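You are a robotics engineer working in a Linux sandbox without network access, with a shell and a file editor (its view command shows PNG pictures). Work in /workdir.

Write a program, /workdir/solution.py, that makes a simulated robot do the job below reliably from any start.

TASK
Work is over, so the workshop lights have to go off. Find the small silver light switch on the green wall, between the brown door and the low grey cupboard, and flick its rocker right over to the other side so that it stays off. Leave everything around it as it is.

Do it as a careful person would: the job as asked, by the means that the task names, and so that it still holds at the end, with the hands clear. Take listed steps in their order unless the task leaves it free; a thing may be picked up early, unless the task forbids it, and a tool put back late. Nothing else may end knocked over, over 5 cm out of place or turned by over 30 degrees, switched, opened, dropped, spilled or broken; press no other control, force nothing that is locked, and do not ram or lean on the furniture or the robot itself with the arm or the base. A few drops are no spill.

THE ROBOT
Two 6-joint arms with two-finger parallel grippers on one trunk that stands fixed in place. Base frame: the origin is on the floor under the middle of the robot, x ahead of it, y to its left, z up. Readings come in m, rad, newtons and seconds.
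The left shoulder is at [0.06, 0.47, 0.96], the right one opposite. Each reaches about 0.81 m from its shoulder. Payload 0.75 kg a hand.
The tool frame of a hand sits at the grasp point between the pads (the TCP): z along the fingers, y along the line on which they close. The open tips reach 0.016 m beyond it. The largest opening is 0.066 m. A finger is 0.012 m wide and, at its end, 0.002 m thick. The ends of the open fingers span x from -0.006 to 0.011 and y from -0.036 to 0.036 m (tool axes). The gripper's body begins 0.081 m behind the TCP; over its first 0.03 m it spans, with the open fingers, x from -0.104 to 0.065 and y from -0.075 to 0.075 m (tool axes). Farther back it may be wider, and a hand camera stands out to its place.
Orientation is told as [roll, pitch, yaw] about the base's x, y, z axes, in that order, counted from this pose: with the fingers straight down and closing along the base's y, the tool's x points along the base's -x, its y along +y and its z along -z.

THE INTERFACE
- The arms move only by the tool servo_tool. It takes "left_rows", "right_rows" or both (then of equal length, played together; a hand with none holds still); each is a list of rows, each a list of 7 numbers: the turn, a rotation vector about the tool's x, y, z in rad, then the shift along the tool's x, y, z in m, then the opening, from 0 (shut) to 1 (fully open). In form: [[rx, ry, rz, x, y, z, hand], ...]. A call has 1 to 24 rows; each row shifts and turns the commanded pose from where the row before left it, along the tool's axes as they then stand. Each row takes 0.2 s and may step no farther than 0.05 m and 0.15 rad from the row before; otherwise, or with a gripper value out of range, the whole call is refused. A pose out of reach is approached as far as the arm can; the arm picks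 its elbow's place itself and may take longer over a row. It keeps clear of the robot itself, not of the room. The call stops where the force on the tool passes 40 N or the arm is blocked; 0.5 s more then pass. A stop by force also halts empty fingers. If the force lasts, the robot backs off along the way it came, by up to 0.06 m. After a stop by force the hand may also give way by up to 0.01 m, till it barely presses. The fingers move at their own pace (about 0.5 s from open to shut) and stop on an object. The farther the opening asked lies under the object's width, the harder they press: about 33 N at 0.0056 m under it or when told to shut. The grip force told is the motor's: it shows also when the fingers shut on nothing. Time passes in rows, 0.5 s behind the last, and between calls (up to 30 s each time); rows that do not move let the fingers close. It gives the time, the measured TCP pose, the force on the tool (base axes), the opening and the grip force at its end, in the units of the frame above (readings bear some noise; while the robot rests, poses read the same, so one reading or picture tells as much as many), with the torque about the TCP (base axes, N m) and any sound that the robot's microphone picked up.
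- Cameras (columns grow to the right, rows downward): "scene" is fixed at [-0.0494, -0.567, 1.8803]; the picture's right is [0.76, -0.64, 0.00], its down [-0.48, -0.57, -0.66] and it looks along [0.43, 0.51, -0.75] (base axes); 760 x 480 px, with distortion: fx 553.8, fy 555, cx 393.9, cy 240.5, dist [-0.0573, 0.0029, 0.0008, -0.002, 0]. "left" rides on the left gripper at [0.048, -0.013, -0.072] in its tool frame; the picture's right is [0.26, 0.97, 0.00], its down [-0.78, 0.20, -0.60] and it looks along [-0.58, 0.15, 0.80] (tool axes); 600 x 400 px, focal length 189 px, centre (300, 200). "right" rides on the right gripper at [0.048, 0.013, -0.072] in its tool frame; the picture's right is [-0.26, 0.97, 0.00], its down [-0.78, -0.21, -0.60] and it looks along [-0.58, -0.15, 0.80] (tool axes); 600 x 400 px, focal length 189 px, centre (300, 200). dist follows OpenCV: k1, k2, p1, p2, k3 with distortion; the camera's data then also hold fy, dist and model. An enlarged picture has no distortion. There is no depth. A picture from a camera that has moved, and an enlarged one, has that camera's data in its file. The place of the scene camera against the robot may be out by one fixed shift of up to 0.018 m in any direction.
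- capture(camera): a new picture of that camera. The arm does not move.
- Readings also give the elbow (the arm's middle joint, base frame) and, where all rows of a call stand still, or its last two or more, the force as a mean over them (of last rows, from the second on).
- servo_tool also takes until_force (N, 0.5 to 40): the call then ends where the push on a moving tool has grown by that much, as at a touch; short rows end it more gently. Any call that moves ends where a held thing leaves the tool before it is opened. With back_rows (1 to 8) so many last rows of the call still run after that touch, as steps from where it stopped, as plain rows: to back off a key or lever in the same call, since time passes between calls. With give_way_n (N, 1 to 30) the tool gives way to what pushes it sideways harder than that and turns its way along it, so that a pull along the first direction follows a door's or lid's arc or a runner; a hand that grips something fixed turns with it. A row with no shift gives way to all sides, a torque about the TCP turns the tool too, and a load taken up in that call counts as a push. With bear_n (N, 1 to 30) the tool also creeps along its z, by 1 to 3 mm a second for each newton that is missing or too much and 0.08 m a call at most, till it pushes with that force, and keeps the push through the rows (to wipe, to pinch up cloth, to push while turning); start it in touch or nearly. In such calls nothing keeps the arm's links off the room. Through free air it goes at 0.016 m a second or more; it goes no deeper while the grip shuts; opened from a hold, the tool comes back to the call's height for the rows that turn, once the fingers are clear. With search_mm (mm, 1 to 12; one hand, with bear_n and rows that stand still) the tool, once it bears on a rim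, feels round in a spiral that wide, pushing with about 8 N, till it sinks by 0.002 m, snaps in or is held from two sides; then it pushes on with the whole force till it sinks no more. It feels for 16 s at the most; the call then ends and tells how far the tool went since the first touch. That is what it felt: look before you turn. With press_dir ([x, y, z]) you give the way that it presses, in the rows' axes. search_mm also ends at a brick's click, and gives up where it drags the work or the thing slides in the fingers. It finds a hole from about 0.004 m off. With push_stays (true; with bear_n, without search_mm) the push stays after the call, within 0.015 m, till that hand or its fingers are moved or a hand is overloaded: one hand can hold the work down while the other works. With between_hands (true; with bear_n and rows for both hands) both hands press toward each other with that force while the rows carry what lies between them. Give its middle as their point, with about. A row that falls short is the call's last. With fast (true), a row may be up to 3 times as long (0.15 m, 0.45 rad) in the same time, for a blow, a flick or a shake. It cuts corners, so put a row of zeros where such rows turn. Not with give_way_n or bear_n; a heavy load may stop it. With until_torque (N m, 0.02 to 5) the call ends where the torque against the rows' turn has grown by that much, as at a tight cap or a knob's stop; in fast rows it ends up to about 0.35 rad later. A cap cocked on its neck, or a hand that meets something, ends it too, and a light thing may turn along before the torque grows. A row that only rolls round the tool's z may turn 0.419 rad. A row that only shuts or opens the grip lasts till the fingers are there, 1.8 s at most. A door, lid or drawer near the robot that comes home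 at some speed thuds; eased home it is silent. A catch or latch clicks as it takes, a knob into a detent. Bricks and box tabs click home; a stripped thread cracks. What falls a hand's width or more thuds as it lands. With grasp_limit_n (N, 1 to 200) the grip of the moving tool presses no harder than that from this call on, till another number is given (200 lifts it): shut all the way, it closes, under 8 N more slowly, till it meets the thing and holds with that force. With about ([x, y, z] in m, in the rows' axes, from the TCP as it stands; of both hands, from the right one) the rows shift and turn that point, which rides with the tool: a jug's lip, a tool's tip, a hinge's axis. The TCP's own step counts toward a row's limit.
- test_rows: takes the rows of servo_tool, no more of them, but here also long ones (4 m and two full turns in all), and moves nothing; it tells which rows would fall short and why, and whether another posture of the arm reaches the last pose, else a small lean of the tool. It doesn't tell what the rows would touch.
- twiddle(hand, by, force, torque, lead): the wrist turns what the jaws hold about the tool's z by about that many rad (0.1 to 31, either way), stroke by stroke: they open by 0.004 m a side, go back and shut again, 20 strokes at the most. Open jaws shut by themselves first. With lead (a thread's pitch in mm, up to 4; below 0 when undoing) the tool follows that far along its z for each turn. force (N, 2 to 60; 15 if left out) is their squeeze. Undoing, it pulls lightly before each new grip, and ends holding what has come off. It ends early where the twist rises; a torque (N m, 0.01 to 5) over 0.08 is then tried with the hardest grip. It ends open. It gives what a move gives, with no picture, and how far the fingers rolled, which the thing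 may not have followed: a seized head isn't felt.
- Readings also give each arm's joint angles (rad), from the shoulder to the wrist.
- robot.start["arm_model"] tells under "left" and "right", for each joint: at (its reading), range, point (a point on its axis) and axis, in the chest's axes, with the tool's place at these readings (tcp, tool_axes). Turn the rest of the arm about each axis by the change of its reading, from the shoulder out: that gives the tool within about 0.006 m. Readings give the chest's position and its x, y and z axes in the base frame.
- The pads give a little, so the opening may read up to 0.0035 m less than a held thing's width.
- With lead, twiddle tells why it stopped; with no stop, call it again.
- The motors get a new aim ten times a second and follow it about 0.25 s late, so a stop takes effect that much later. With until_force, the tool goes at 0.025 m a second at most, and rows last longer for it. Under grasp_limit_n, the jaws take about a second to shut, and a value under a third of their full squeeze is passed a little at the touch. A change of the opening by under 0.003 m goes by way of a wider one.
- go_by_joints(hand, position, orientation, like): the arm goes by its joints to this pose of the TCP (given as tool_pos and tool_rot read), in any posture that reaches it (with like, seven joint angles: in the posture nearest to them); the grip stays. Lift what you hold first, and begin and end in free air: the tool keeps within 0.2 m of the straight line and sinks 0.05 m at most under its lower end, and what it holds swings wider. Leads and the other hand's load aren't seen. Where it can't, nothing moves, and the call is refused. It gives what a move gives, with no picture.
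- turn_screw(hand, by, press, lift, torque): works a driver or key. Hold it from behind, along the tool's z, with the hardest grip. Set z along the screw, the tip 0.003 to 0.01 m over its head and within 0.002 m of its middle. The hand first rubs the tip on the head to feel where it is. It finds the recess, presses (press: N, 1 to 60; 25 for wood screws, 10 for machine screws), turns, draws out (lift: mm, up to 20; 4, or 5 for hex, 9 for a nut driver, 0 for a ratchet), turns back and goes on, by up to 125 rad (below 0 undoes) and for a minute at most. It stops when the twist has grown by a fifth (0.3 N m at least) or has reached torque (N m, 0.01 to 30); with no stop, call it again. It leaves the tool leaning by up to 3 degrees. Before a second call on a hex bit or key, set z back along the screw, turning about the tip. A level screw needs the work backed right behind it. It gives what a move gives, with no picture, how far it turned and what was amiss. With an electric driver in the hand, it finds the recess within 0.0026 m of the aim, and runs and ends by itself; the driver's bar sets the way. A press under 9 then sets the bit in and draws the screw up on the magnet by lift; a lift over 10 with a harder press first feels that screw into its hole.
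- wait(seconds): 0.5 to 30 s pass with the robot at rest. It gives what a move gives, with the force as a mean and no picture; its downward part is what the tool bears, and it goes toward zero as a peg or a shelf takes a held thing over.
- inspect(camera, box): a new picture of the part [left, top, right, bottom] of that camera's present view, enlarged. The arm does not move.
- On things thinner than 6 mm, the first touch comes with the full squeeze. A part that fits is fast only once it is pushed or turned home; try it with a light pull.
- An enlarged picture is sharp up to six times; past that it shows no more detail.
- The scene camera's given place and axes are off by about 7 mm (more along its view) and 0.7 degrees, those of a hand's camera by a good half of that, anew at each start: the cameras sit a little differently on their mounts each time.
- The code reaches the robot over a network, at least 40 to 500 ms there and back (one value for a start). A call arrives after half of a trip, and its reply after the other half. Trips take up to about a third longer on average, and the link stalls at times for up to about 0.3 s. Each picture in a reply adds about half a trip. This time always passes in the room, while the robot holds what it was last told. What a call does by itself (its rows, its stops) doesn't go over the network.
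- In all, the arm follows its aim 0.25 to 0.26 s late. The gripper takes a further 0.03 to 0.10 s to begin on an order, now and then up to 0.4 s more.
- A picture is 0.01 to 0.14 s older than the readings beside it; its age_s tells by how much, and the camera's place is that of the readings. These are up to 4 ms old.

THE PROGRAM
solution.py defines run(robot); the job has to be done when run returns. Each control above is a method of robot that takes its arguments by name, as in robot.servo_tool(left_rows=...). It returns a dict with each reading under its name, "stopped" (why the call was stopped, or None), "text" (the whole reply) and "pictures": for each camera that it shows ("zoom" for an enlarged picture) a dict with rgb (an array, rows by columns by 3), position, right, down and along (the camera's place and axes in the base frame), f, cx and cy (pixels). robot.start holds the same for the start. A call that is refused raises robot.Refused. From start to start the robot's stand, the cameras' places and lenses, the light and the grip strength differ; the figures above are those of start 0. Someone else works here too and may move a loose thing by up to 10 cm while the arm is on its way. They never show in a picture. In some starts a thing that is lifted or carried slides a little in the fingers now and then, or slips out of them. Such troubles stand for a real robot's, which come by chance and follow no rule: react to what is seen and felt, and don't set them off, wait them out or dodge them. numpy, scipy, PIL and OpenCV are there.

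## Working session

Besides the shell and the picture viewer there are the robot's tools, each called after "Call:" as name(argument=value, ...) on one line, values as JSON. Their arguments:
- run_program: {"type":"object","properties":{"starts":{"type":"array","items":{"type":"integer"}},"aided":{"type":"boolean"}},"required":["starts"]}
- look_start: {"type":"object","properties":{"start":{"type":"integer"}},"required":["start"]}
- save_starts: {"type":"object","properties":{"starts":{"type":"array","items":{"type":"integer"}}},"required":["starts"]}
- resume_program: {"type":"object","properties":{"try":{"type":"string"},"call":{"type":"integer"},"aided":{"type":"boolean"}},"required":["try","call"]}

Start 0 reads:
time: 0.0
left_tool_pos: [0.3003, 0.4699, 1.1587]
left_tool_rot: [0.0, 0.004, 0.002]
left_wrist_force: [-0.4, 1.2, -0.3]
left_torque: [-0.01, 0.05, 0.0]
left_width: 0.0659
left_grip_force: 0.1
left_joint angles: [0.002, -0.337, 0.0, 1.583, 0.0, 1.901, 0.002]
left_elbow: [0.0189, 0.4685, 1.2631]
right_tool_pos: [0.3002, -0.4707, 1.1586]
right_tool_rot: [-0.002, 0.005, 0.0]
right_wrist_force: [-0.3, 0.8, -1.5]
right_torque: [0.02, -0.03, -0.03]
right_width: 0.0664
right_grip_force: 0.1
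right_joint angles: [-0.002, -0.337, 0.0, 1.583, -0.002, 1.901, -0.003]
right_elbow: [0.0187, -0.4708, 1.2629]
chest position: [-0.0, 0.0002, 0.9599]
chest axes: [[1.0, 0.0, 0.0], [0.0, 1.0, 0.0], [0.0, 0.0, 1.0]]
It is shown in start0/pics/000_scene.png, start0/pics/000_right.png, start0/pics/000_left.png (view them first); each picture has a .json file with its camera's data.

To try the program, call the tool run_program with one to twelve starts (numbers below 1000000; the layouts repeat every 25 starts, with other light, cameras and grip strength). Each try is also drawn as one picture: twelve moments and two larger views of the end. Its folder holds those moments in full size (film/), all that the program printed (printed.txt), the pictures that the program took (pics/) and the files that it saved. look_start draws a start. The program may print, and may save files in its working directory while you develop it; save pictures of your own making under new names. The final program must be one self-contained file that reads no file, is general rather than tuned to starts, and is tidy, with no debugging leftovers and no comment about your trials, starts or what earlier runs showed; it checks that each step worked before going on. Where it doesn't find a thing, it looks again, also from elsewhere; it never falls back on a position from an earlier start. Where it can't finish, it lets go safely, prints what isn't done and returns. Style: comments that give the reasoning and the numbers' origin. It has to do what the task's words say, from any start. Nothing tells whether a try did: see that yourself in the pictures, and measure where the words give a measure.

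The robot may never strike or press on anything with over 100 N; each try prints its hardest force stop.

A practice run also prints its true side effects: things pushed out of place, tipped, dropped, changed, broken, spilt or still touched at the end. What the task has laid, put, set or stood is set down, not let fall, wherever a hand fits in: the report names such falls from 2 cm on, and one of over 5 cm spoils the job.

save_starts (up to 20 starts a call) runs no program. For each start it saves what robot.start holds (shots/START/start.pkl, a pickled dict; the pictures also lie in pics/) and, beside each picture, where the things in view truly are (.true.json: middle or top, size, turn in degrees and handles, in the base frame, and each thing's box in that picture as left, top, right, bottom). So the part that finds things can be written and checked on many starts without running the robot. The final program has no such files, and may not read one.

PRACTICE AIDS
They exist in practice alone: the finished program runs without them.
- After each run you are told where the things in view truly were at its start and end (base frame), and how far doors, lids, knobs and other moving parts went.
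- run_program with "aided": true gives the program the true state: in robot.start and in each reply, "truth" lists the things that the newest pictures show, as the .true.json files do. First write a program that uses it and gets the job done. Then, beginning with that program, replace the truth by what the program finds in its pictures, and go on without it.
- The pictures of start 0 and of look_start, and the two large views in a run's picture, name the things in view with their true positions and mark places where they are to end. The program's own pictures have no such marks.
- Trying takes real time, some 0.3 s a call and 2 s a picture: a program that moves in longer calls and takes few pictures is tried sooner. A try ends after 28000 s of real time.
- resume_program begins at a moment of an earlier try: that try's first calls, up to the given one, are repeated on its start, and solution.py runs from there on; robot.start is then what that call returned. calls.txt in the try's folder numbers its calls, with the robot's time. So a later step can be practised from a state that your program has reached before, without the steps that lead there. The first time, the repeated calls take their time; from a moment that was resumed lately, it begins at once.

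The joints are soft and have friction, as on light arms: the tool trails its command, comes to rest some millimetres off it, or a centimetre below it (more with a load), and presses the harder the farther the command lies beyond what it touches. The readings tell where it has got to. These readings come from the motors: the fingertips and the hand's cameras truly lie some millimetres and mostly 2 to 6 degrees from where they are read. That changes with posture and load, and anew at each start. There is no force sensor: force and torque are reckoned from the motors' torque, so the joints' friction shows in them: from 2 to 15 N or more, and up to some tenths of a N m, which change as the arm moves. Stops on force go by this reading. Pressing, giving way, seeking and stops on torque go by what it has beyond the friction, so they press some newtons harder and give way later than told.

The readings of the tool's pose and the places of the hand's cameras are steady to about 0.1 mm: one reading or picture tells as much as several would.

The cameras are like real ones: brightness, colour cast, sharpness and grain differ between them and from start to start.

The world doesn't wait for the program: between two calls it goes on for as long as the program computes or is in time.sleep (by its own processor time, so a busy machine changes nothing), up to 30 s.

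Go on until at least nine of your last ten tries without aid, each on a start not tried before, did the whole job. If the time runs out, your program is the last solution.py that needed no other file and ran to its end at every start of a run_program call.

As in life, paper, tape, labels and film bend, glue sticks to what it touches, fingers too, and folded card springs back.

```bash
cd /workdir; ls -laR . | head -50; cat start0/pics/*.json
```

```text
.:
total 16
drwxr-xr-x  4 agent agent 4096 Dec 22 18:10 .
drwxr-xr-x 22 root  root  4096 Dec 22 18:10 ..
drwxr-xr-x  2 agent agent 4096 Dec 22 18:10 pics
drwxr-xr-x  3 agent agent 4096 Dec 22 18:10 start0

./pics:
total 8
drwxr-xr-x 2 agent agent 4096 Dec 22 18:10 .
drwxr-xr-x 4 agent agent 4096 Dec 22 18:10 ..

./start0:
total 12
drwxr-xr-x 3 agent agent 4096 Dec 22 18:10 .
drwxr-xr-x 4 agent agent 4096 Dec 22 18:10 ..
drwxr-xr-x 2 agent agent 4096 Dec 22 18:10 pics

./start0/pics:
total 972
drwxr-xr-x 2 agent agent   4096 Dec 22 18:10 .
drwxr-xr-x 3 agent agent   4096 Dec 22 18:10 ..
-rw-r--r-- 1 agent agent    198 Jan  1  1970 000_left.json
-rw-r--r-- 1 agent agent 275715 Jan  1  1970 000_left.png
-rw-r--r-- 1 agent agent    199 Jan  1  1970 000_right.json
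-rw-r--r-- 1 agent agent 267826 Jan  1  1970 000_right.png
-rw-r--r-- 1 agent agent    277 Jan  1  1970 000_scene.json
-rw-r--r-- 1 agent agent 425584 Jan  1  1970 000_scene.png
{"position": [0.2523, 0.4569, 1.2306], "right": [-0.2566, 0.9665, 0.0028], "down": [0.7789, 0.2051, 0.5928], "along": [0.5723, 0.1542, -0.8054], "f": 189.2, "cx": 300.0, "cy": 200.0, "age_s": 0.112}{"position": [0.2524, -0.4571, 1.231], "right": [0.256, 0.9667, -0.0023], "down": [0.7791, -0.2049, 0.5924], "along": [0.5722, -0.1535, -0.8057], "f": 189.2, "cx": 300.0, "cy": 200.0, "age_s": 0.119}{"position": [-0.0494, -0.567, 1.8803], "right": [0.7644, -0.6447, 0.0], "down": [-0.4826, -0.5722, -0.6631], "along": [0.4275, 0.5069, -0.7485], "f": 553.8, "cx": 393.9, "cy": 240.5, "fy": 555.0, "dist": [-0.0573, 0.0029, 0.0008, -0.002, 0], "model": "radial", "age_s": 0.112}
```

View /workdir/start0/pics/000_scene.png

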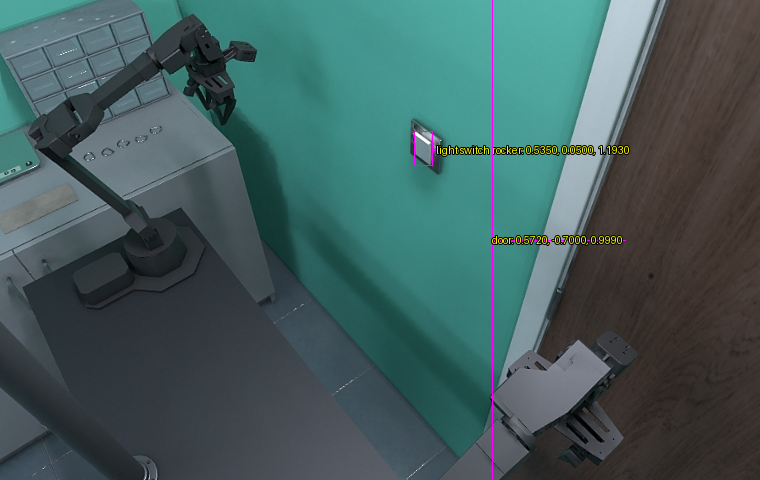

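View /workdir/start0/pics/000_right.png

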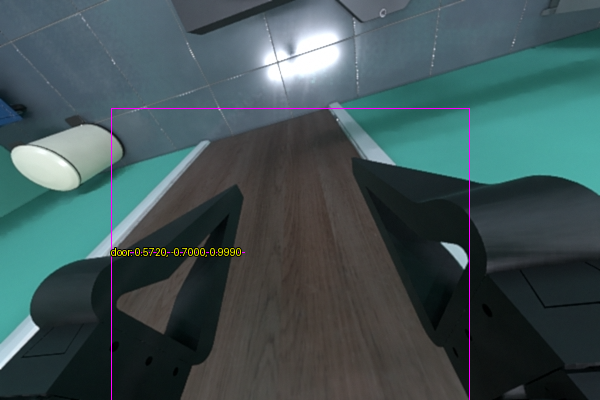

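View /workdir/start0/pics/000_left.png

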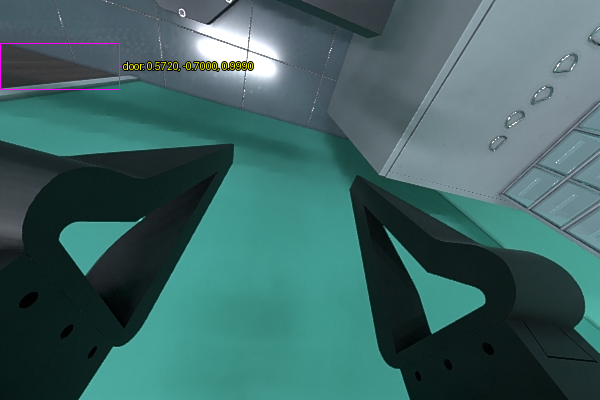

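Call:
save_starts(starts=[0,1,2,3,4,5,6,7,8,9,10,11,12,13,14,15,16,17,18,19])

```text
shots/0: start.pkl, pics/000_scene.true.json, pics/000_right.true.json, pics/000_left.true.json
shots/1: start.pkl, pics/000_scene.true.json, pics/000_right.true.json, pics/000_left.true.json
shots/2: start.pkl, pics/000_scene.true.json, pics/000_right.true.json, pics/000_left.true.json
shots/3: start.pkl, pics/000_scene.true.json, pics/000_right.true.json, pics/000_left.true.json
shots/4: start.pkl, pics/000_scene.true.json, pics/000_right.true.json, pics/000_left.true.json
shots/5: start.pkl, pics/000_scene.true.json, pics/000_right.true.json, pics/000_left.true.json
shots/6: start.pkl, pics/000_scene.true.json, pics/000_right.true.json, pics/000_left.true.json
shots/7: start.pkl, pics/000_scene.true.json, pics/000_right.true.json, pics/000_left.true.json
shots/8: start.pkl, pics/000_scene.true.json, pics/000_right.true.json, pics/000_left.true.json
shots/9: start.pkl, pics/000_scene.true.json, pics/000_right.true.json, pics/000_left.true.json
shots/10: start.pkl, pics/000_scene.true.json, pics/000_right.true.json, pics/000_left.true.json
shots/11: start.pkl, pics/000_scene.true.json, pics/000_right.true.json, pics/000_left.true.json
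shots/12: start.pkl, pics/000_scene.true.json, pics/000_right.true.json, pics/000_left.true.json
shots/13: start.pkl, pics/000_scene.true.json, pics/000_right.true.json, pics/000_left.true.json
shots/14: start.pkl, pics/000_scene.true.json, pics/000_right.true.json, pics/000_left.true.json
shots/15: start.pkl, pics/000_scene.true.json, pics/000_right.true.json, pics/000_left.true.json
shots/16: start.pkl, pics/000_scene.true.json, pics/000_right.true.json, pics/000_left.true.json
shots/17: start.pkl, pics/000_scene.true.json, pics/000_right.true.json, pics/000_left.true.json
shots/18: start.pkl, pics/000_scene.true.json, pics/000_right.true.json, pics/000_left.true.json
shots/19: start.pkl, pics/000_scene.true.json, pics/000_right.true.json, pics/000_left.true.json
```

```bash
cd /workdir; ls -R shots | head -40; python3 -c "import numpy, scipy, cv2, PIL; print(numpy.__version__, scipy.__version__, cv2.__version__)"; nproc; python3 --version
```

```text
shots:
0
1
10
11
12
13
14
15
16
17
18
19
2
3
4
5
6
7
8
9

shots/0:
pics
start.pkl

shots/0/pics:
000_left.json
000_left.png
000_left.true.json
000_right.json
000_right.png
000_right.true.json
000_scene.json
000_scene.png
000_scene.true.json

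shots/1:
pics
start.pkl
2.3.5 1.16.1 4.12.0
2
Python 3.13.15
```

```bash
cd /workdir; for i in $(seq 0 19); do echo "== $i"; cat shots/$i/pics/000_scene.true.json; echo; done; python3 - <<'E'
import pickle, numpy as np
s=pickle.load(open('shots/0/start.pkl','rb'))
for k,v in s.items():
    if k=='pictures':
        for c,p in v.items():
            print(c,{kk:(vv.shape if hasattr(vv,'shape') and vv.ndim>1 else vv) for kk,vv in p.items()})
    else: print(k,':',v)
E
```

```text
== 0
{"time_s": 0.0, "things": [{"name": "light switch rocker", "centre": [0.535, 0.05, 1.193], "handles": [[0.535, 0.05, 1.173]], "moves": "turns", "axis": [0.0, -1.0, 0.0], "pivot": [0.536, 0.05, 1.193], "now": 7.0, "shut_open": [-7.0, 7.0], "box": [414, 131, 432, 165]}, {"name": "door", "centre": [0.572, -0.7, 0.999], "handles": [[0.492, -0.972, 0.978]], "moves": "turns", "axis": [0.0, 0.0, -1.0], "pivot": [0.548, -0.308, 1.0], "now": 0.0, "shut_open": [0.0, 100.0], "box": [492, -16, 787, 497]}]}
== 1
{"time_s": 0.0, "things": [{"name": "light switch rocker", "centre": [0.585, 0.0, 1.193], "handles": [[0.585, 0.0, 1.173]], "moves": "turns", "axis": [0.0, -1.0, 0.0], "pivot": [0.586, 0.0, 1.193], "now": 7.0, "shut_open": [-7.0, 7.0], "box": [301, 163, 312, 195]}]}
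== 2
{"time_s": 0.0, "things": [{"name": "light switch rocker", "centre": [0.535, 0.0, 1.193], "handles": [[0.535, 0.0, 1.173]], "moves": "turns", "axis": [0.0, -1.0, 0.0], "pivot": [0.536, 0.0, 1.193], "now": 7.0, "shut_open": [-7.0, 7.0], "box": [345, 179, 361, 207]}, {"name": "door", "centre": [0.572, -0.75, 0.999], "handles": [[0.492, -1.022, 0.978]], "moves": "turns", "axis": [0.0, 0.0, -1.0], "pivot": [0.548, -0.358, 1.0], "now": 0.0, "shut_open": [0.0, 100.0], "box": [431, -14, 609, 411]}]}
== 3
{"time_s": 0.0, "things": [{"name": "light switch rocker", "centre": [0.535, 0.05, 1.193], "handles": [[0.535, 0.05, 1.173]], "moves": "turns", "axis": [0.0, -1.0, 0.0], "pivot": [0.536, 0.05, 1.193], "now": 7.0, "shut_open": [-7.0, 7.0], "box": [365, 167, 383, 192]}, {"name": "door", "centre": [0.572, -0.7, 0.999], "handles": [[0.492, -0.972, 0.978]], "moves": "turns", "axis": [0.0, 0.0, -1.0], "pivot": [0.548, -0.308, 1.0], "now": 0.0, "shut_open": [0.0, 100.0], "box": [451, -14, 690, 330]}]}
== 4
{"time_s": 0.0, "things": [{"name": "light switch rocker", "centre": [0.585, 0.0, 1.193], "handles": [[0.585, 0.0, 1.173]], "moves": "turns", "axis": [0.0, -1.0, 0.0], "pivot": [0.586, 0.0, 1.193], "now": 7.0, "shut_open": [-7.0, 7.0], "box": [358, 156, 374, 183]}]}
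== 5
{"time_s": 0.0, "things": [{"name": "light switch rocker", "centre": [0.535, 0.0, 1.193], "handles": [[0.535, 0.0, 1.173]], "moves": "turns", "axis": [0.0, -1.0, 0.0], "pivot": [0.536, 0.0, 1.193], "now": 7.0, "shut_open": [-7.0, 7.0], "box": [332, 181, 349, 208]}, {"name": "door", "centre": [0.572, -0.75, 0.999], "handles": [[0.492, -1.022, 0.978]], "moves": "turns", "axis": [0.0, 0.0, -1.0], "pivot": [0.548, -0.358, 1.0], "now": 0.0, "shut_open": [0.0, 100.0], "box": [424, -14, 626, 402]}]}
== 6
{"time_s": 0.0, "things": [{"name": "light switch rocker", "centre": [0.535, 0.05, 1.193], "handles": [[0.535, 0.05, 1.173]], "moves": "turns", "axis": [0.0, -1.0, 0.0], "pivot": [0.536, 0.05, 1.193], "now": 7.0, "shut_open": [-7.0, 7.0], "box": [443, 128, 458, 160]}, {"name": "door", "centre": [0.572, -0.7, 0.999], "handles": [[0.492, -0.972, 0.978]], "moves": "turns", "axis": [0.0, 0.0, -1.0], "pivot": [0.548, -0.308, 1.0], "now": 0.0, "shut_open": [0.0, 100.0], "box": [484, -15, 784, 497]}]}
== 7
{"time_s": 0.0, "things": [{"name": "light switch rocker", "centre": [0.585, 0.0, 1.193], "handles": [[0.585, 0.0, 1.173]], "moves": "turns", "axis": [0.0, -1.0, 0.0], "pivot": [0.586, 0.0, 1.193], "now": 7.0, "shut_open": [-7.0, 7.0], "box": [436, 155, 450, 182]}]}
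== 8
{"time_s": 0.0, "things": [{"name": "light switch rocker", "centre": [0.535, 0.0, 1.193], "handles": [[0.535, 0.0, 1.173]], "moves": "turns", "axis": [0.0, -1.0, 0.0], "pivot": [0.536, 0.0, 1.193], "now": 7.0, "shut_open": [-7.0, 7.0], "box": [448, 155, 461, 184]}, {"name": "door", "centre": [0.572, -0.75, 0.999], "handles": [[0.492, -1.022, 0.978]], "moves": "turns", "axis": [0.0, 0.0, -1.0], "pivot": [0.548, -0.358, 1.0], "now": 0.0, "shut_open": [0.0, 100.0], "box": [494, -14, 787, 495]}]}
== 9
{"time_s": 0.0, "things": [{"name": "light switch rocker", "centre": [0.535, 0.05, 1.193], "handles": [[0.535, 0.05, 1.173]], "moves": "turns", "axis": [0.0, -1.0, 0.0], "pivot": [0.536, 0.05, 1.193], "now": 7.0, "shut_open": [-7.0, 7.0], "box": [325, 171, 342, 198]}, {"name": "door", "centre": [0.572, -0.7, 0.999], "handles": [[0.492, -0.972, 0.978]], "moves": "turns", "axis": [0.0, 0.0, -1.0], "pivot": [0.548, -0.308, 1.0], "now": 0.0, "shut_open": [0.0, 100.0], "box": [424, -14, 619, 379]}]}
== 10
{"time_s": 0.0, "things": [{"name": "light switch rocker", "centre": [0.585, 0.0, 1.193], "handles": [[0.585, 0.0, 1.173]], "moves": "turns", "axis": [0.0, -1.0, 0.0], "pivot": [0.586, 0.0, 1.193], "now": 7.0, "shut_open": [-7.0, 7.0], "box": [361, 155, 378, 180]}]}
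== 11
{"time_s": 0.0, "things": [{"name": "light switch rocker", "centre": [0.535, 0.0, 1.193], "handles": [[0.535, 0.0, 1.173]], "moves": "turns", "axis": [0.0, -1.0, 0.0], "pivot": [0.536, 0.0, 1.193], "now": 7.0, "shut_open": [-7.0, 7.0], "box": [352, 151, 372, 187]}, {"name": "door", "centre": [0.572, -0.75, 0.999], "handles": [[0.492, -1.022, 0.978]], "moves": "turns", "axis": [0.0, 0.0, -1.0], "pivot": [0.548, -0.358, 1.0], "now": 0.0, "shut_open": [0.0, 100.0], "box": [442, -14, 623, 427]}]}
== 12
{"time_s": 0.0, "things": [{"name": "light switch rocker", "centre": [0.535, 0.05, 1.193], "handles": [[0.535, 0.05, 1.173]], "moves": "turns", "axis": [0.0, -1.0, 0.0], "pivot": [0.536, 0.05, 1.193], "now": 7.0, "shut_open": [-7.0, 7.0], "box": [328, 157, 348, 194]}, {"name": "door", "centre": [0.572, -0.7, 0.999], "handles": [[0.492, -0.972, 0.978]], "moves": "turns", "axis": [0.0, 0.0, -1.0], "pivot": [0.548, -0.308, 1.0], "now": 0.0, "shut_open": [0.0, 100.0], "box": [428, -14, 604, 384]}]}
== 13
{"time_s": 0.0, "things": [{"name": "light switch rocker", "centre": [0.585, 0.0, 1.193], "handles": [[0.585, 0.0, 1.173]], "moves": "turns", "axis": [0.0, -1.0, 0.0], "pivot": [0.586, 0.0, 1.193], "now": 7.0, "shut_open": [-7.0, 7.0], "box": [407, 150, 427, 185]}]}
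== 14
{"time_s": 0.0, "things": [{"name": "light switch rocker", "centre": [0.535, 0.0, 1.193], "handles": [[0.535, 0.0, 1.173]], "moves": "turns", "axis": [0.0, -1.0, 0.0], "pivot": [0.536, 0.0, 1.193], "now": 7.0, "shut_open": [-7.0, 7.0], "box": [390, 162, 408, 186]}, {"name": "door", "centre": [0.572, -0.75, 0.999], "handles": [[0.492, -1.022, 0.978]], "moves": "turns", "axis": [0.0, 0.0, -1.0], "pivot": [0.548, -0.358, 1.0], "now": 0.0, "shut_open": [0.0, 100.0], "box": [467, -14, 714, 333]}]}
== 15
{"time_s": 0.0, "things": [{"name": "light switch rocker", "centre": [0.535, 0.0, 1.193], "handles": [[0.535, 0.0, 1.173]], "moves": "turns", "axis": [0.0, -1.0, 0.0], "pivot": [0.536, 0.0, 1.193], "now": 7.0, "shut_open": [-7.0, 7.0], "box": [440, 160, 456, 187]}, {"name": "door", "centre": [0.572, -0.75, 0.999], "handles": [[0.492, -1.022, 0.978]], "moves": "turns", "axis": [0.0, 0.0, -1.0], "pivot": [0.548, -0.358, 1.0], "now": 0.0, "shut_open": [0.0, 100.0], "box": [499, -14, 787, 495]}]}
== 16
{"time_s": 0.0, "things": [{"name": "light switch rocker", "centre": [0.535, 0.0, 1.193], "handles": [[0.535, 0.0, 1.173]], "moves": "turns", "axis": [0.0, -1.0, 0.0], "pivot": [0.536, 0.0, 1.193], "now": 7.0, "shut_open": [-7.0, 7.0], "box": [420, 139, 439, 173]}, {"name": "door", "centre": [0.572, -0.75, 0.999], "handles": [[0.492, -1.022, 0.978]], "moves": "turns", "axis": [0.0, 0.0, -1.0], "pivot": [0.548, -0.358, 1.0], "now": 0.0, "shut_open": [0.0, 100.0], "box": [510, -13, 784, 495]}]}
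== 17
{"time_s": 0.0, "things": [{"name": "light switch rocker", "centre": [0.535, 0.0, 1.193], "handles": [[0.535, 0.0, 1.173]], "moves": "turns", "axis": [0.0, -1.0, 0.0], "pivot": [0.536, 0.0, 1.193], "now": 7.0, "shut_open": [-7.0, 7.0], "box": [339, 142, 356, 176]}, {"name": "door", "centre": [0.572, -0.75, 0.999], "handles": [[0.492, -1.022, 0.978]], "moves": "turns", "axis": [0.0, 0.0, -1.0], "pivot": [0.548, -0.358, 1.0], "now": 0.0, "shut_open": [0.0, 100.0], "box": [426, -16, 576, 366]}]}
== 18
{"time_s": 0.0, "things": [{"name": "light switch rocker", "centre": [0.535, 0.0, 1.193], "handles": [[0.535, 0.0, 1.173]], "moves": "turns", "axis": [0.0, -1.0, 0.0], "pivot": [0.536, 0.0, 1.193], "now": 7.0, "shut_open": [-7.0, 7.0], "box": [342, 156, 365, 193]}, {"name": "door", "centre": [0.572, -0.75, 0.999], "handles": [[0.492, -1.022, 0.978]], "moves": "turns", "axis": [0.0, 0.0, -1.0], "pivot": [0.548, -0.358, 1.0], "now": 0.0, "shut_open": [0.0, 100.0], "box": [456, -14, 678, 456]}]}
== 19
{"time_s": 0.0, "things": [{"name": "light switch rocker", "centre": [0.535, 0.0, 1.193], "handles": [[0.535, 0.0, 1.173]], "moves": "turns", "axis": [0.0, -1.0, 0.0], "pivot": [0.536, 0.0, 1.193], "now": 7.0, "shut_open": [-7.0, 7.0], "box": [487, 144, 501, 179]}, {"name": "door", "centre": [0.572, -0.75, 0.999], "handles": [[0.492, -1.022, 0.978]], "moves": "turns", "axis": [0.0, 0.0, -1.0], "pivot": [0.548, -0.358, 1.0], "now": 0.0, "shut_open": [0.0, 100.0], "box": [498, -15, 785, 497]}]}
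stopped : None
text : time: 0.0
left_tool_pos: [0.3003, 0.4699, 1.1587]
left_tool_rot: [0.0, 0.004, 0.002]
left_wrist_force: [-0.4, 1.2, -0.3]
left_torque: [-0.01, 0.05, 0.0]
left_width: 0.0659
left_grip_force: 0.1
left_joint angles: [0.002, -0.337, 0.0, 1.583, 0.0, 1.901, 0.002]
left_elbow: [0.0189, 0.4685, 1.2631]
right_tool_pos: [0.3002, -0.4707, 1.1586]
right_tool_rot: [-0.002, 0.005, 0.0]
right_wrist_force: [-0.3, 0.8, -1.5]
right_torque: [0.02, -0.03, -0.03]
right_width: 0.0664
right_grip_force: 0.1
right_joint angles: [-0.002, -0.337, 0.0, 1.583, -0.002, 1.901, -0.003]
right_elbow: [0.0187, -0.4708, 1.2629]
chest position: [-0.0, 0.0002, 0.9599]
chest axes: [[1.0, 0.0, 0.0], [0.0, 1.0, 0.0], [0.0, 0.0, 1.0]]
time : 0.0
left_tool_pos : [0.3003, 0.4699, 1.1587]
left_tool_rot : [0.0, 0.004, 0.002]
left_wrist_force : [-0.4, 1.2, -0.3]
left_torque : [-0.01, 0.05, 0.0]
left_width : 0.0659
left_grip_force : 0.1
left_joint angles : [0.002, -0.337, 0.0, 1.583, 0.0, 1.901, 0.002]
left_elbow : [0.0189, 0.4685, 1.2631]
right_tool_pos : [0.3002, -0.4707, 1.1586]
right_tool_rot : [-0.002, 0.005, 0.0]
right_wrist_force : [-0.3, 0.8, -1.5]
right_torque : [0.02, -0.03, -0.03]
right_width : 0.0664
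right_grip_force : 0.1
right_joint angles : [-0.002, -0.337, 0.0, 1.583, -0.002, 1.901, -0.003]
right_elbow : [0.0187, -0.4708, 1.2629]
chest position : [-0.0, 0.0002, 0.9599]
chest axes : [[1.0, 0.0, 0.0], [0.0, 1.0, 0.0], [0.0, 0.0, 1.0]]
scene {'position': array([-0.0494, -0.567 ,  1.8803]), 'right': array([ 0.7644, -0.6447,  0.    ]), 'down': array([-0.4826, -0.5722, -0.6631]), 'along': array([ 0.4275,  0.5069, -0.7485]), 'f': 553.8, 'cx': 393.9, 'cy': 240.5, 'fy': 555.0, 'dist': array([-0.0573,  0.0029,  0.0008, -0.002 ,  0.    ]), 'model': 'radial', 'age_s': 0.112, 'rgb': (480, 760, 3)}
right {'position': array([ 0.2524, -0.4571,  1.231 ]), 'right': array([ 0.256 ,  0.9667, -0.0023]), 'down': array([ 0.7791, -0.2049,  0.5924]), 'along': array([ 0.5722, -0.1535, -0.8057]), 'f': 189.2, 'cx': 300.0, 'cy': 200.0, 'age_s': 0.119, 'rgb': (400, 600, 3)}
left {'position': array([0.2523, 0.4569, 1.2306]), 'right': array([-0.2566,  0.9665,  0.0028]), 'down': array([0.7789, 0.2051, 0.5928]), 'along': array([ 0.5723,  0.1542, -0.8054]), 'f': 189.2, 'cx': 300.0, 'cy': 200.0, 'age_s': 0.112, 'rgb': (400, 600, 3)}
arm_model : {'left': {'at': [0.00192, -0.33702, 0.0, 1.58389, -0.0007, 1.89997, 0.00209], 'range': [[-3.05433, 3.05433], [-1.81514, 1.22173], [0.0, 0.0], [0.03491, 3.10669], [-3.05433, 3.05433], [-1.8326, 2.19911], [-3.05433, 3.05433]], 'point': [[0.06, 0.47, -0.0481], [0.06, 0.47, 0.0], [0.06, 0.47, 0.0], [0.017, 0.4701, 0.3028], [0.2066, 0.4697, 0.3665], [0.3014, 0.4695, 0.3983], [0.3008, 0.4696, 0.2936]], 'axis': [[0.0, 0.0, -1.0], [0.0019, 1.0, 0.0], [0.0, 0.0, 0.0], [0.0019, 1.0, 0.0], [-0.948, 0.0018, -0.3183], [0.0017, 1.0, 0.0007], [0.0052, -0.0007, 1.0]], 'slides': [False, False, False, False, False, False, False], 'tcp': [0.3004, 0.4697, 0.1986], 'tool_axes':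 [[-1.0, -0.0011, 0.0044], [-0.0011, 1.0, 0.0007], [-0.0044, 0.0007, -1.0]]}, 'right': {'at': [-0.00122, -0.33737, 0.0, 1.58319, -0.00175, 1.90136, -0.00297], 'range': [[-3.05433, 3.05433], [-1.81514, 1.22173], [0.0, 0.0], [0.03491, 3.10669], [-3.05433, 3.05433], [-1.8326, 2.19911], [-3.05433, 3.05433]], 'point': [[0.06, -0.47, -0.048], [0.06, -0.47, 0.0], [0.06, -0.47, 0.0], [0.0169, -0.4699, 0.3028], [0.2064, -0.4702, 0.3667], [0.3012, -0.4703, 0.3986], [0.3006, -0.4705, 0.2938]], 'axis': [[0.0, 0.0, 1.0], [0.0013, 1.0, 0.0], [0.0, 0.0, 0.0], [0.0013, 1.0, 0.0], [0.9477, -0.0012, 0.3193], [0.0019, 1.0, -0.0017], [-0.0056, -0.0017, -1.0]], 'slides': [False, False, False, False, False, False, False], 'tcp': [0.3002, -0.4706, 0.1988], 'tool_axes': [[-1.0, -0.0003, 0.0048], [-0.0003, 1.0, -0.0017], [-0.0048, -0.0017, -1.0]]}}
```

```bash
cd /workdir; mkdir -p dev; python3 - <<'E'
from PIL import Image
ims=[Image.open(f'shots/{i}/pics/000_scene.png') for i in range(20)]
print([im.size for im in ims])
W,H=507,320
for part in range(2):
    sheet=Image.new('RGB',(W*3,H*4))
    for k,im in enumerate(ims[part*12:part*12+12]):
        sheet.paste(im.resize((W,H)),((k%3)*W,(k//3)*H))
    sheet.save(f'dev/sheet{part}.png')
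E
```

```text
[(760, 480), (760, 480), (760, 480), (760, 480), (760, 480), (760, 480), (760, 480), (760, 480), (760, 480), (760, 480), (760, 480), (760, 480), (760, 480), (760, 480), (760, 480), (760, 480), (760, 480), (760, 480), (760, 480), (760, 480)]
```

View /workdir/dev/sheet0.png

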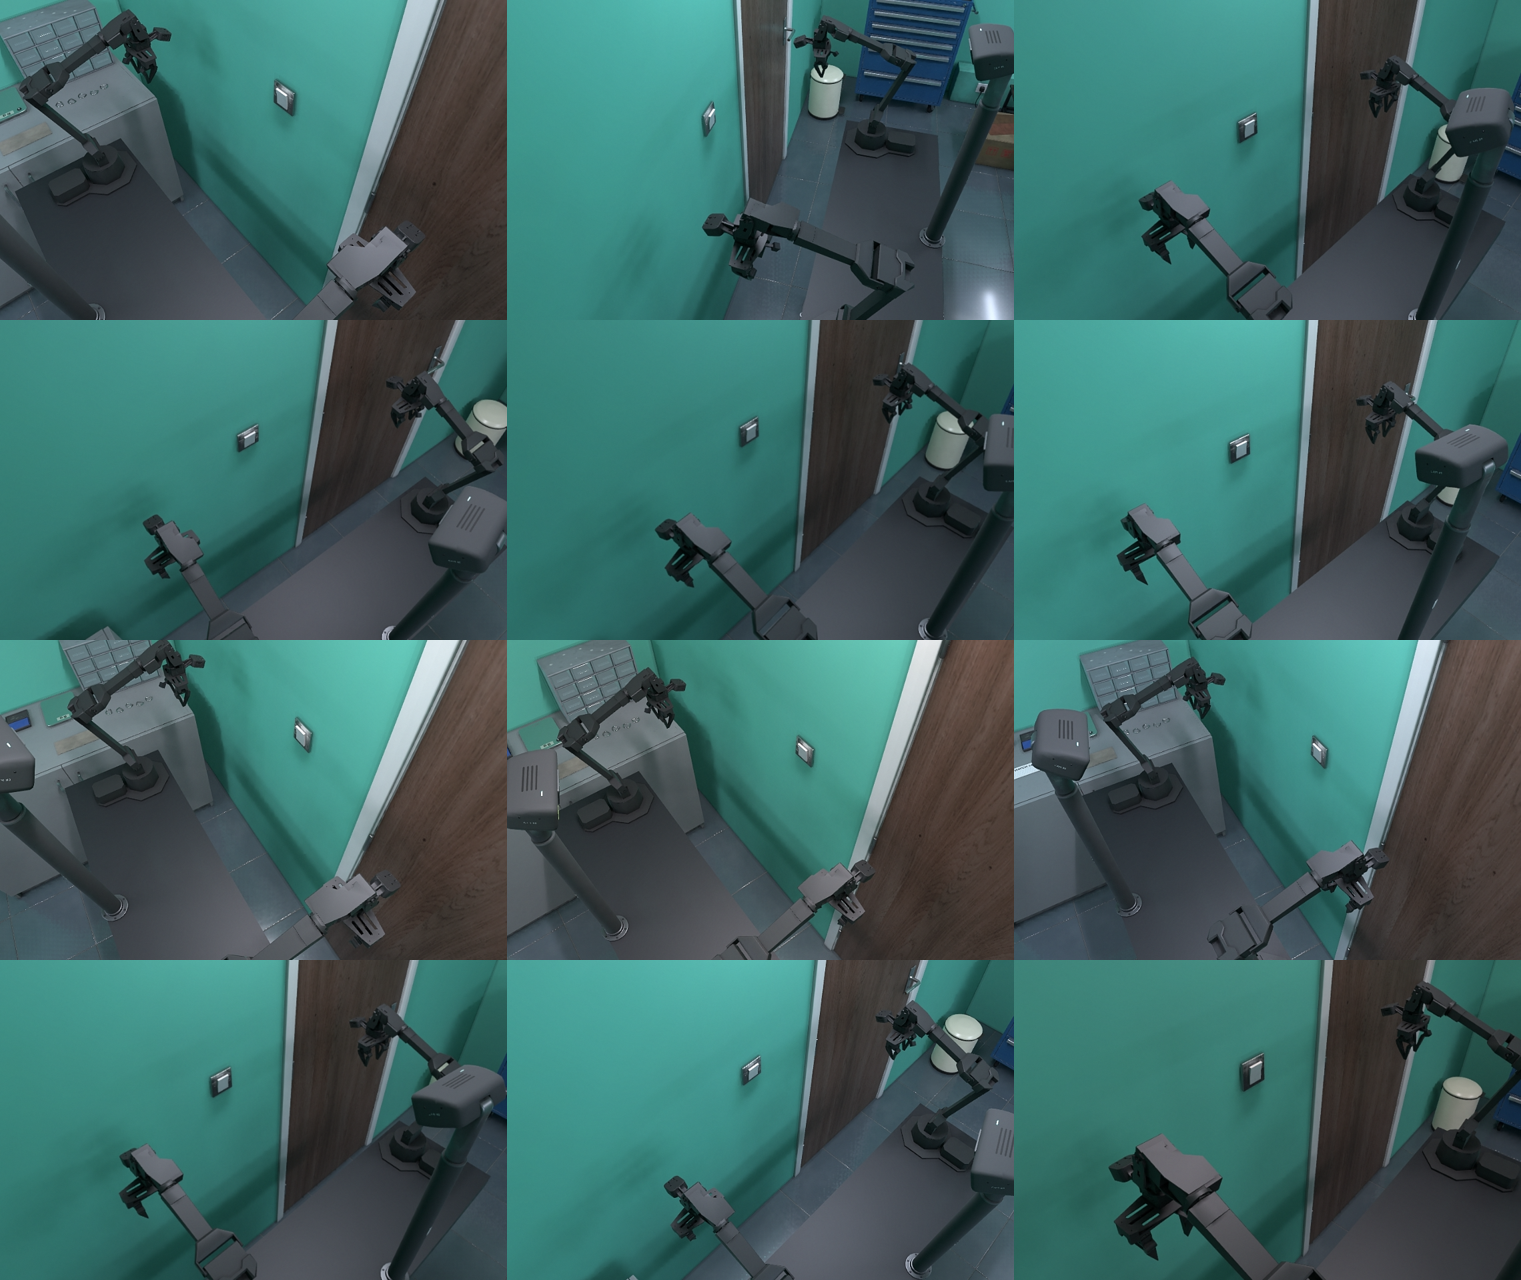

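View /workdir/dev/sheet1.png

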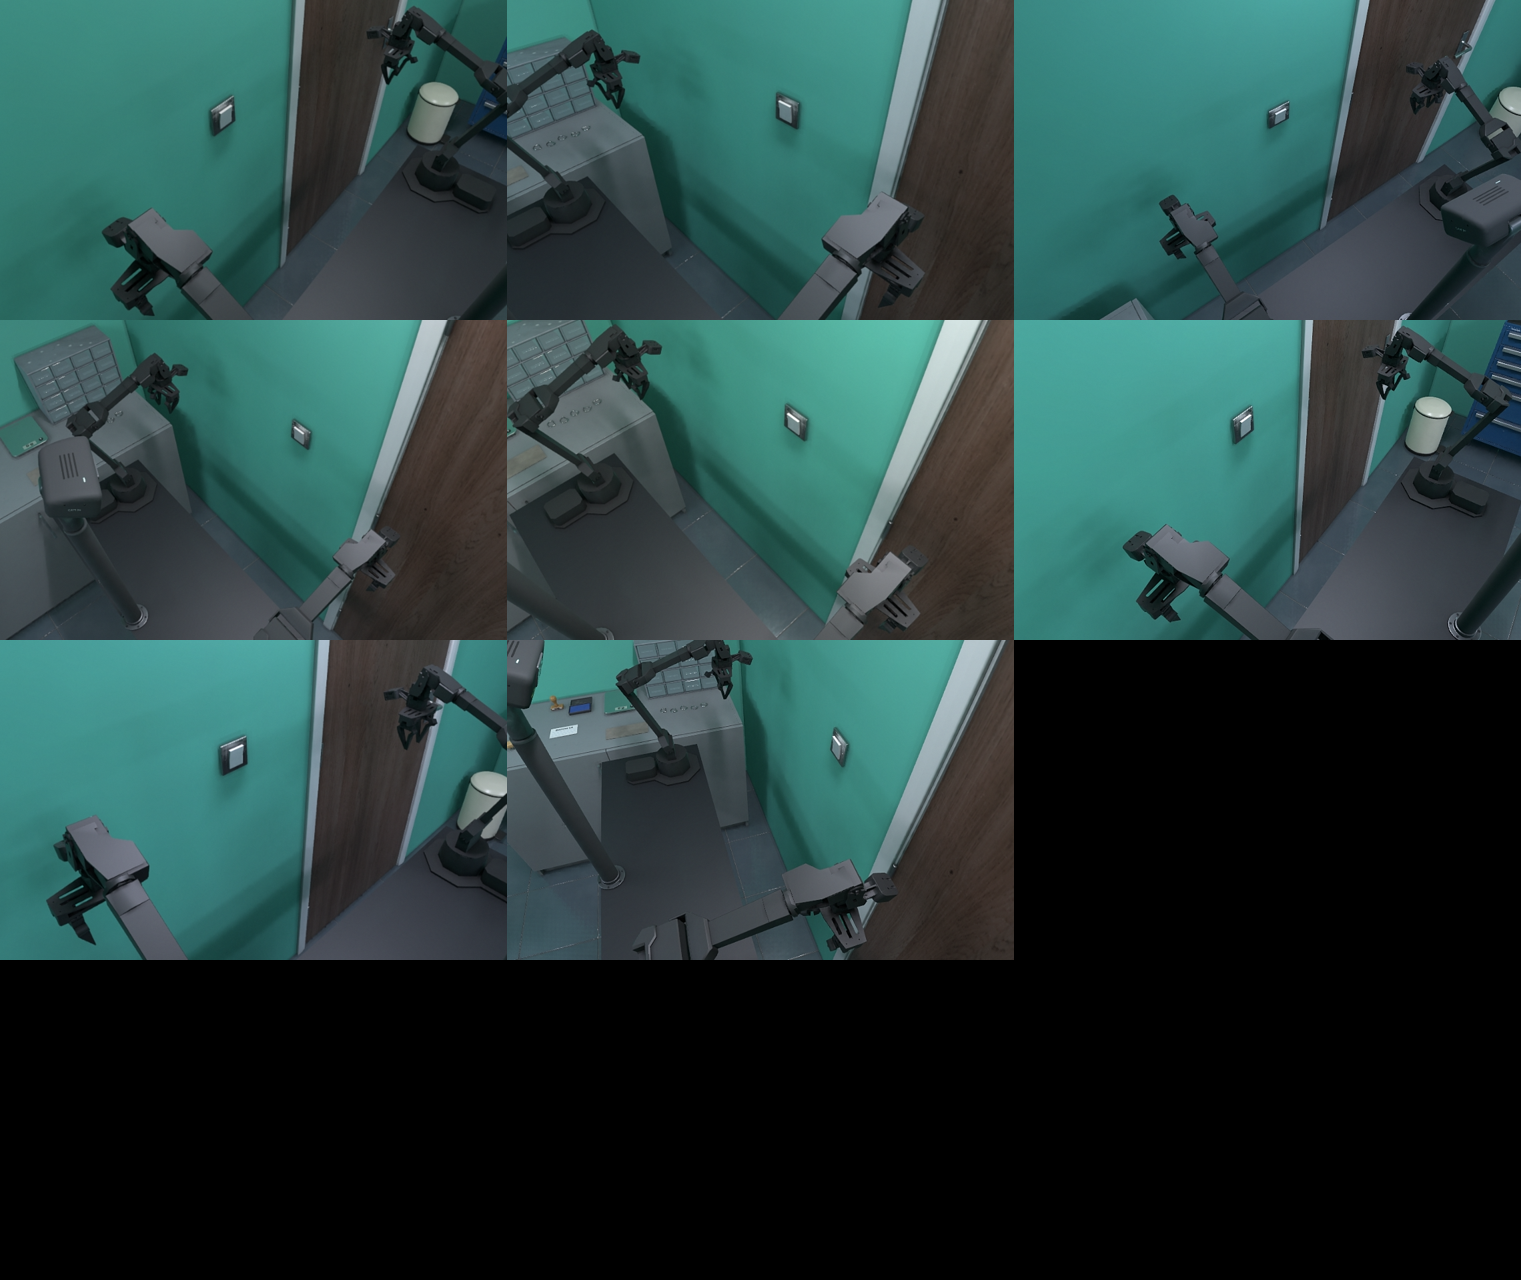

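Call:
save_starts(starts=[20,21,22,23,24])

```text
shots/20: start.pkl, pics/000_scene.true.json, pics/000_right.true.json, pics/000_left.true.json
shots/21: start.pkl, pics/000_scene.true.json, pics/000_right.true.json, pics/000_left.true.json
shots/22: start.pkl, pics/000_scene.true.json, pics/000_right.true.json, pics/000_left.true.json
shots/23: start.pkl, pics/000_scene.true.json, pics/000_right.true.json, pics/000_left.true.json
shots/24: start.pkl, pics/000_scene.true.json, pics/000_right.true.json, pics/000_left.true.json
```

```bash
cd /workdir; python3 - <<'E'
import pickle, numpy as np, json
from PIL import Image
sheet=Image.new('RGB',(5*300,5*300))
for i in range(25):
    s=pickle.load(open(f'shots/{i}/start.pkl','rb'))
    t=json.load(open(f'shots/{i}/pics/000_scene.true.json'))['things'][0]
    p=s['pictures']['scene']
    print(i,t['centre'],t['axis'],t['now'],t['handles'],p['position'],p['f'],s['left_tool_pos'],s['right_tool_pos'],s['chest position'], p['model'])
    b=t['box'];cx,cy=(b[0]+b[2])//2,(b[1]+b[3])//2
    im=Image.fromarray(p['rgb']).crop((cx-40,cy-40,cx+40,cy+40)).resize((300,300),Image.BICUBIC)
    sheet.paste(im,((i%5)*300,(i//5)*300))
sheet.save('dev/crops.png')
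E
```

```text
0 [0.535, 0.05, 1.193] [0.0, -1.0, 0.0] 7.0 [[0.535, 0.05, 1.173]] [-0.0494 -0.567   1.8803] 553.8 [0.3003, 0.4699, 1.1587] [0.3002, -0.4707, 1.1586] [-0.0, 0.0002, 0.9599] radial
1 [0.585, 0.0, 1.193] [0.0, -1.0, 0.0] 7.0 [[0.585, 0.0, 1.173]] [0.1083 1.0036 2.0098] 625.3 [0.3006, 0.4703, 1.1576] [0.3004, -0.4697, 1.1584] [-0.0001, -0.0, 0.9601] radial
2 [0.535, 0.0, 1.193] [0.0, -1.0, 0.0] 7.0 [[0.535, 0.0, 1.173]] [-0.3485  0.7844  1.9893] 625.3 [0.3005, 0.4703, 1.1582] [0.3005, -0.4705, 1.1583] [0.0, 0.0001, 0.9598] radial
3 [0.535, 0.05, 1.193] [0.0, -1.0, 0.0] 7.0 [[0.535, 0.05, 1.173]] [-0.2187  0.5761  2.2601] 625.3 [0.3005, 0.4701, 1.1582] [0.3004, -0.4699, 1.1587] [0.0001, -0.0, 0.9599] radial
4 [0.585, 0.0, 1.193] [0.0, -1.0, 0.0] 7.0 [[0.585, 0.0, 1.173]] [-0.2375  0.7691  2.0732] 625.3 [0.3004, 0.4705, 1.1584] [0.3004, -0.47, 1.1588] [-0.0001, -0.0, 0.9598] radial
5 [0.535, 0.0, 1.193] [0.0, -1.0, 0.0] 7.0 [[0.535, 0.0, 1.173]] [-0.3916  0.7047  2.0291] 625.3 [0.3003, 0.4697, 1.158] [0.3, -0.4697, 1.1586] [0.0001, -0.0001, 0.9601] radial
6 [0.535, 0.05, 1.193] [0.0, -1.0, 0.0] 7.0 [[0.535, 0.05, 1.173]] [ 0.0375 -0.5618  1.9385] 518.7 [0.3003, 0.4702, 1.1583] [0.3002, -0.4697, 1.1588] [-0.0001, -0.0002, 0.9599] radial
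7 [0.585, 0.0, 1.193] [0.0, -1.0, 0.0] 7.0 [[0.585, 0.0, 1.173]] [-0.1024 -0.728   2.2005] 625.3 [0.3004, 0.4706, 1.158] [0.3001, -0.4702, 1.1588] [0.0001, -0.0, 0.96] radial
8 [0.535, 0.0, 1.193] [0.0, -1.0, 0.0] 7.0 [[0.535, 0.0, 1.173]] [-0.1087 -0.8384  2.1144] 625.3 [0.3008, 0.4698, 1.158] [0.3004, -0.47, 1.1586] [-0.0002, 0.0001, 0.9599] radial
9 [0.535, 0.05, 1.193] [0.0, -1.0, 0.0] 7.0 [[0.535, 0.05, 1.173]] [-0.345   0.6921  2.0848] 625.3 [0.3002, 0.47, 1.1579] [0.3003, -0.47, 1.1587] [-0.0, -0.0001, 0.9601] radial
10 [0.585, 0.0, 1.193] [0.0, -1.0, 0.0] 7.0 [[0.585, 0.0, 1.173]] [-0.1352  0.6308  2.2545] 625.3 [0.3008, 0.4697, 1.1579] [0.3007, -0.4696, 1.1584] [0.0001, 0.0002, 0.9599] radial
11 [0.535, 0.0, 1.193] [0.0, -1.0, 0.0] 7.0 [[0.535, 0.0, 1.173]] [-0.108   0.6623  1.7253] 593.9 [0.3003, 0.47, 1.1579] [0.3007, -0.4696, 1.1588] [0.0, -0.0001, 0.96] radial
12 [0.535, 0.05, 1.193] [0.0, -1.0, 0.0] 7.0 [[0.535, 0.05, 1.173]] [-0.0547  0.6199  1.8274] 585.0 [0.3002, 0.4699, 1.1586] [0.3001, -0.4702, 1.1589] [-0.0001, 0.0, 0.9601] radial
13 [0.585, 0.0, 1.193] [0.0, -1.0, 0.0] 7.0 [[0.585, 0.0, 1.173]] [-0.1023 -0.618   1.7489] 576.2 [0.3003, 0.4699, 1.1583] [0.3007, -0.4699, 1.1581] [-0.0001, 0.0002, 0.9602] radial
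14 [0.535, 0.0, 1.193] [0.0, -1.0, 0.0] 7.0 [[0.535, 0.0, 1.173]] [-0.2429  0.5671  2.2477] 625.3 [0.3, 0.4705, 1.1584] [0.3001, -0.4701, 1.1581] [0.0, 0.0, 0.96] radial
15 [0.535, 0.0, 1.193] [0.0, -1.0, 0.0] 7.0 [[0.535, 0.0, 1.173]] [-0.2244 -0.6656  2.1954] 625.3 [0.3003, 0.4698, 1.1582] [0.3001, -0.4703, 1.1579] [-0.0, 0.0, 0.96] radial
16 [0.535, 0.0, 1.193] [0.0, -1.0, 0.0] 7.0 [[0.535, 0.0, 1.173]] [-0.0261 -0.5184  1.9413] 573.8 [0.3003, 0.4701, 1.1584] [0.3005, -0.4694, 1.1584] [-0.0, 0.0002, 0.9599] radial
17 [0.535, 0.0, 1.193] [0.0, -1.0, 0.0] 7.0 [[0.535, 0.0, 1.173]] [-0.0478  0.632   1.8115] 566.1 [0.3003, 0.4702, 1.158] [0.3005, -0.4697, 1.1586] [-0.0002, 0.0, 0.9599] radial
18 [0.535, 0.0, 1.193] [0.0, -1.0, 0.0] 7.0 [[0.535, 0.0, 1.173]] [-0.1973  0.5769  1.7404] 625.3 [0.3004, 0.4698, 1.1578] [0.3005, -0.4703, 1.1586] [-0.0001, 0.0001, 0.9601] radial
19 [0.535, 0.0, 1.193] [0.0, -1.0, 0.0] 7.0 [[0.535, 0.0, 1.173]] [ 0.1064 -0.6938  1.8286] 525.5 [0.3003, 0.4698, 1.1578] [0.3007, -0.4704, 1.1583] [0.0001, 0.0, 0.9598] radial
20 [0.535, 0.0, 1.193] [0.0, -1.0, 0.0] 7.0 [[0.535, 0.0, 1.173]] [0.0109 0.8085 2.1965] 625.3 [0.3003, 0.4704, 1.1582] [0.3006, -0.4705, 1.1584] [-0.0001, 0.0, 0.9596] radial
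21 [0.535, 0.0, 1.193] [0.0, -1.0, 0.0] 7.0 [[0.535, 0.0, 1.173]] [-0.0065  0.6245  1.8524] 548.5 [0.3004, 0.4703, 1.1579] [0.3008, -0.4699, 1.1588] [-0.0001, 0.0, 0.96] radial
22 [0.535, 0.0, 1.193] [0.0, -1.0, 0.0] 7.0 [[0.535, 0.0, 1.173]] [-0.102   0.6142  1.7948] 587.5 [0.3003, 0.4699, 1.1582] [0.3005, -0.4696, 1.1582] [0.0, -0.0, 0.9599] radial
23 [0.535, 0.0, 1.193] [0.0, -1.0, 0.0] 7.0 [[0.535, 0.0, 1.173]] [-0.0607 -0.6312  2.3026] 625.3 [0.3005, 0.4703, 1.158] [0.3003, -0.4696, 1.158] [0.0001, -0.0001, 0.96] radial
24 [0.535, 0.0, 1.193] [0.0, -1.0, 0.0] 7.0 [[0.535, 0.0, 1.173]] [-0.116  -0.6085  1.7838] 584.4 [0.3003, 0.4707, 1.1581] [0.3007, -0.4703, 1.1582] [-0.0, -0.0, 0.9601] radial
```

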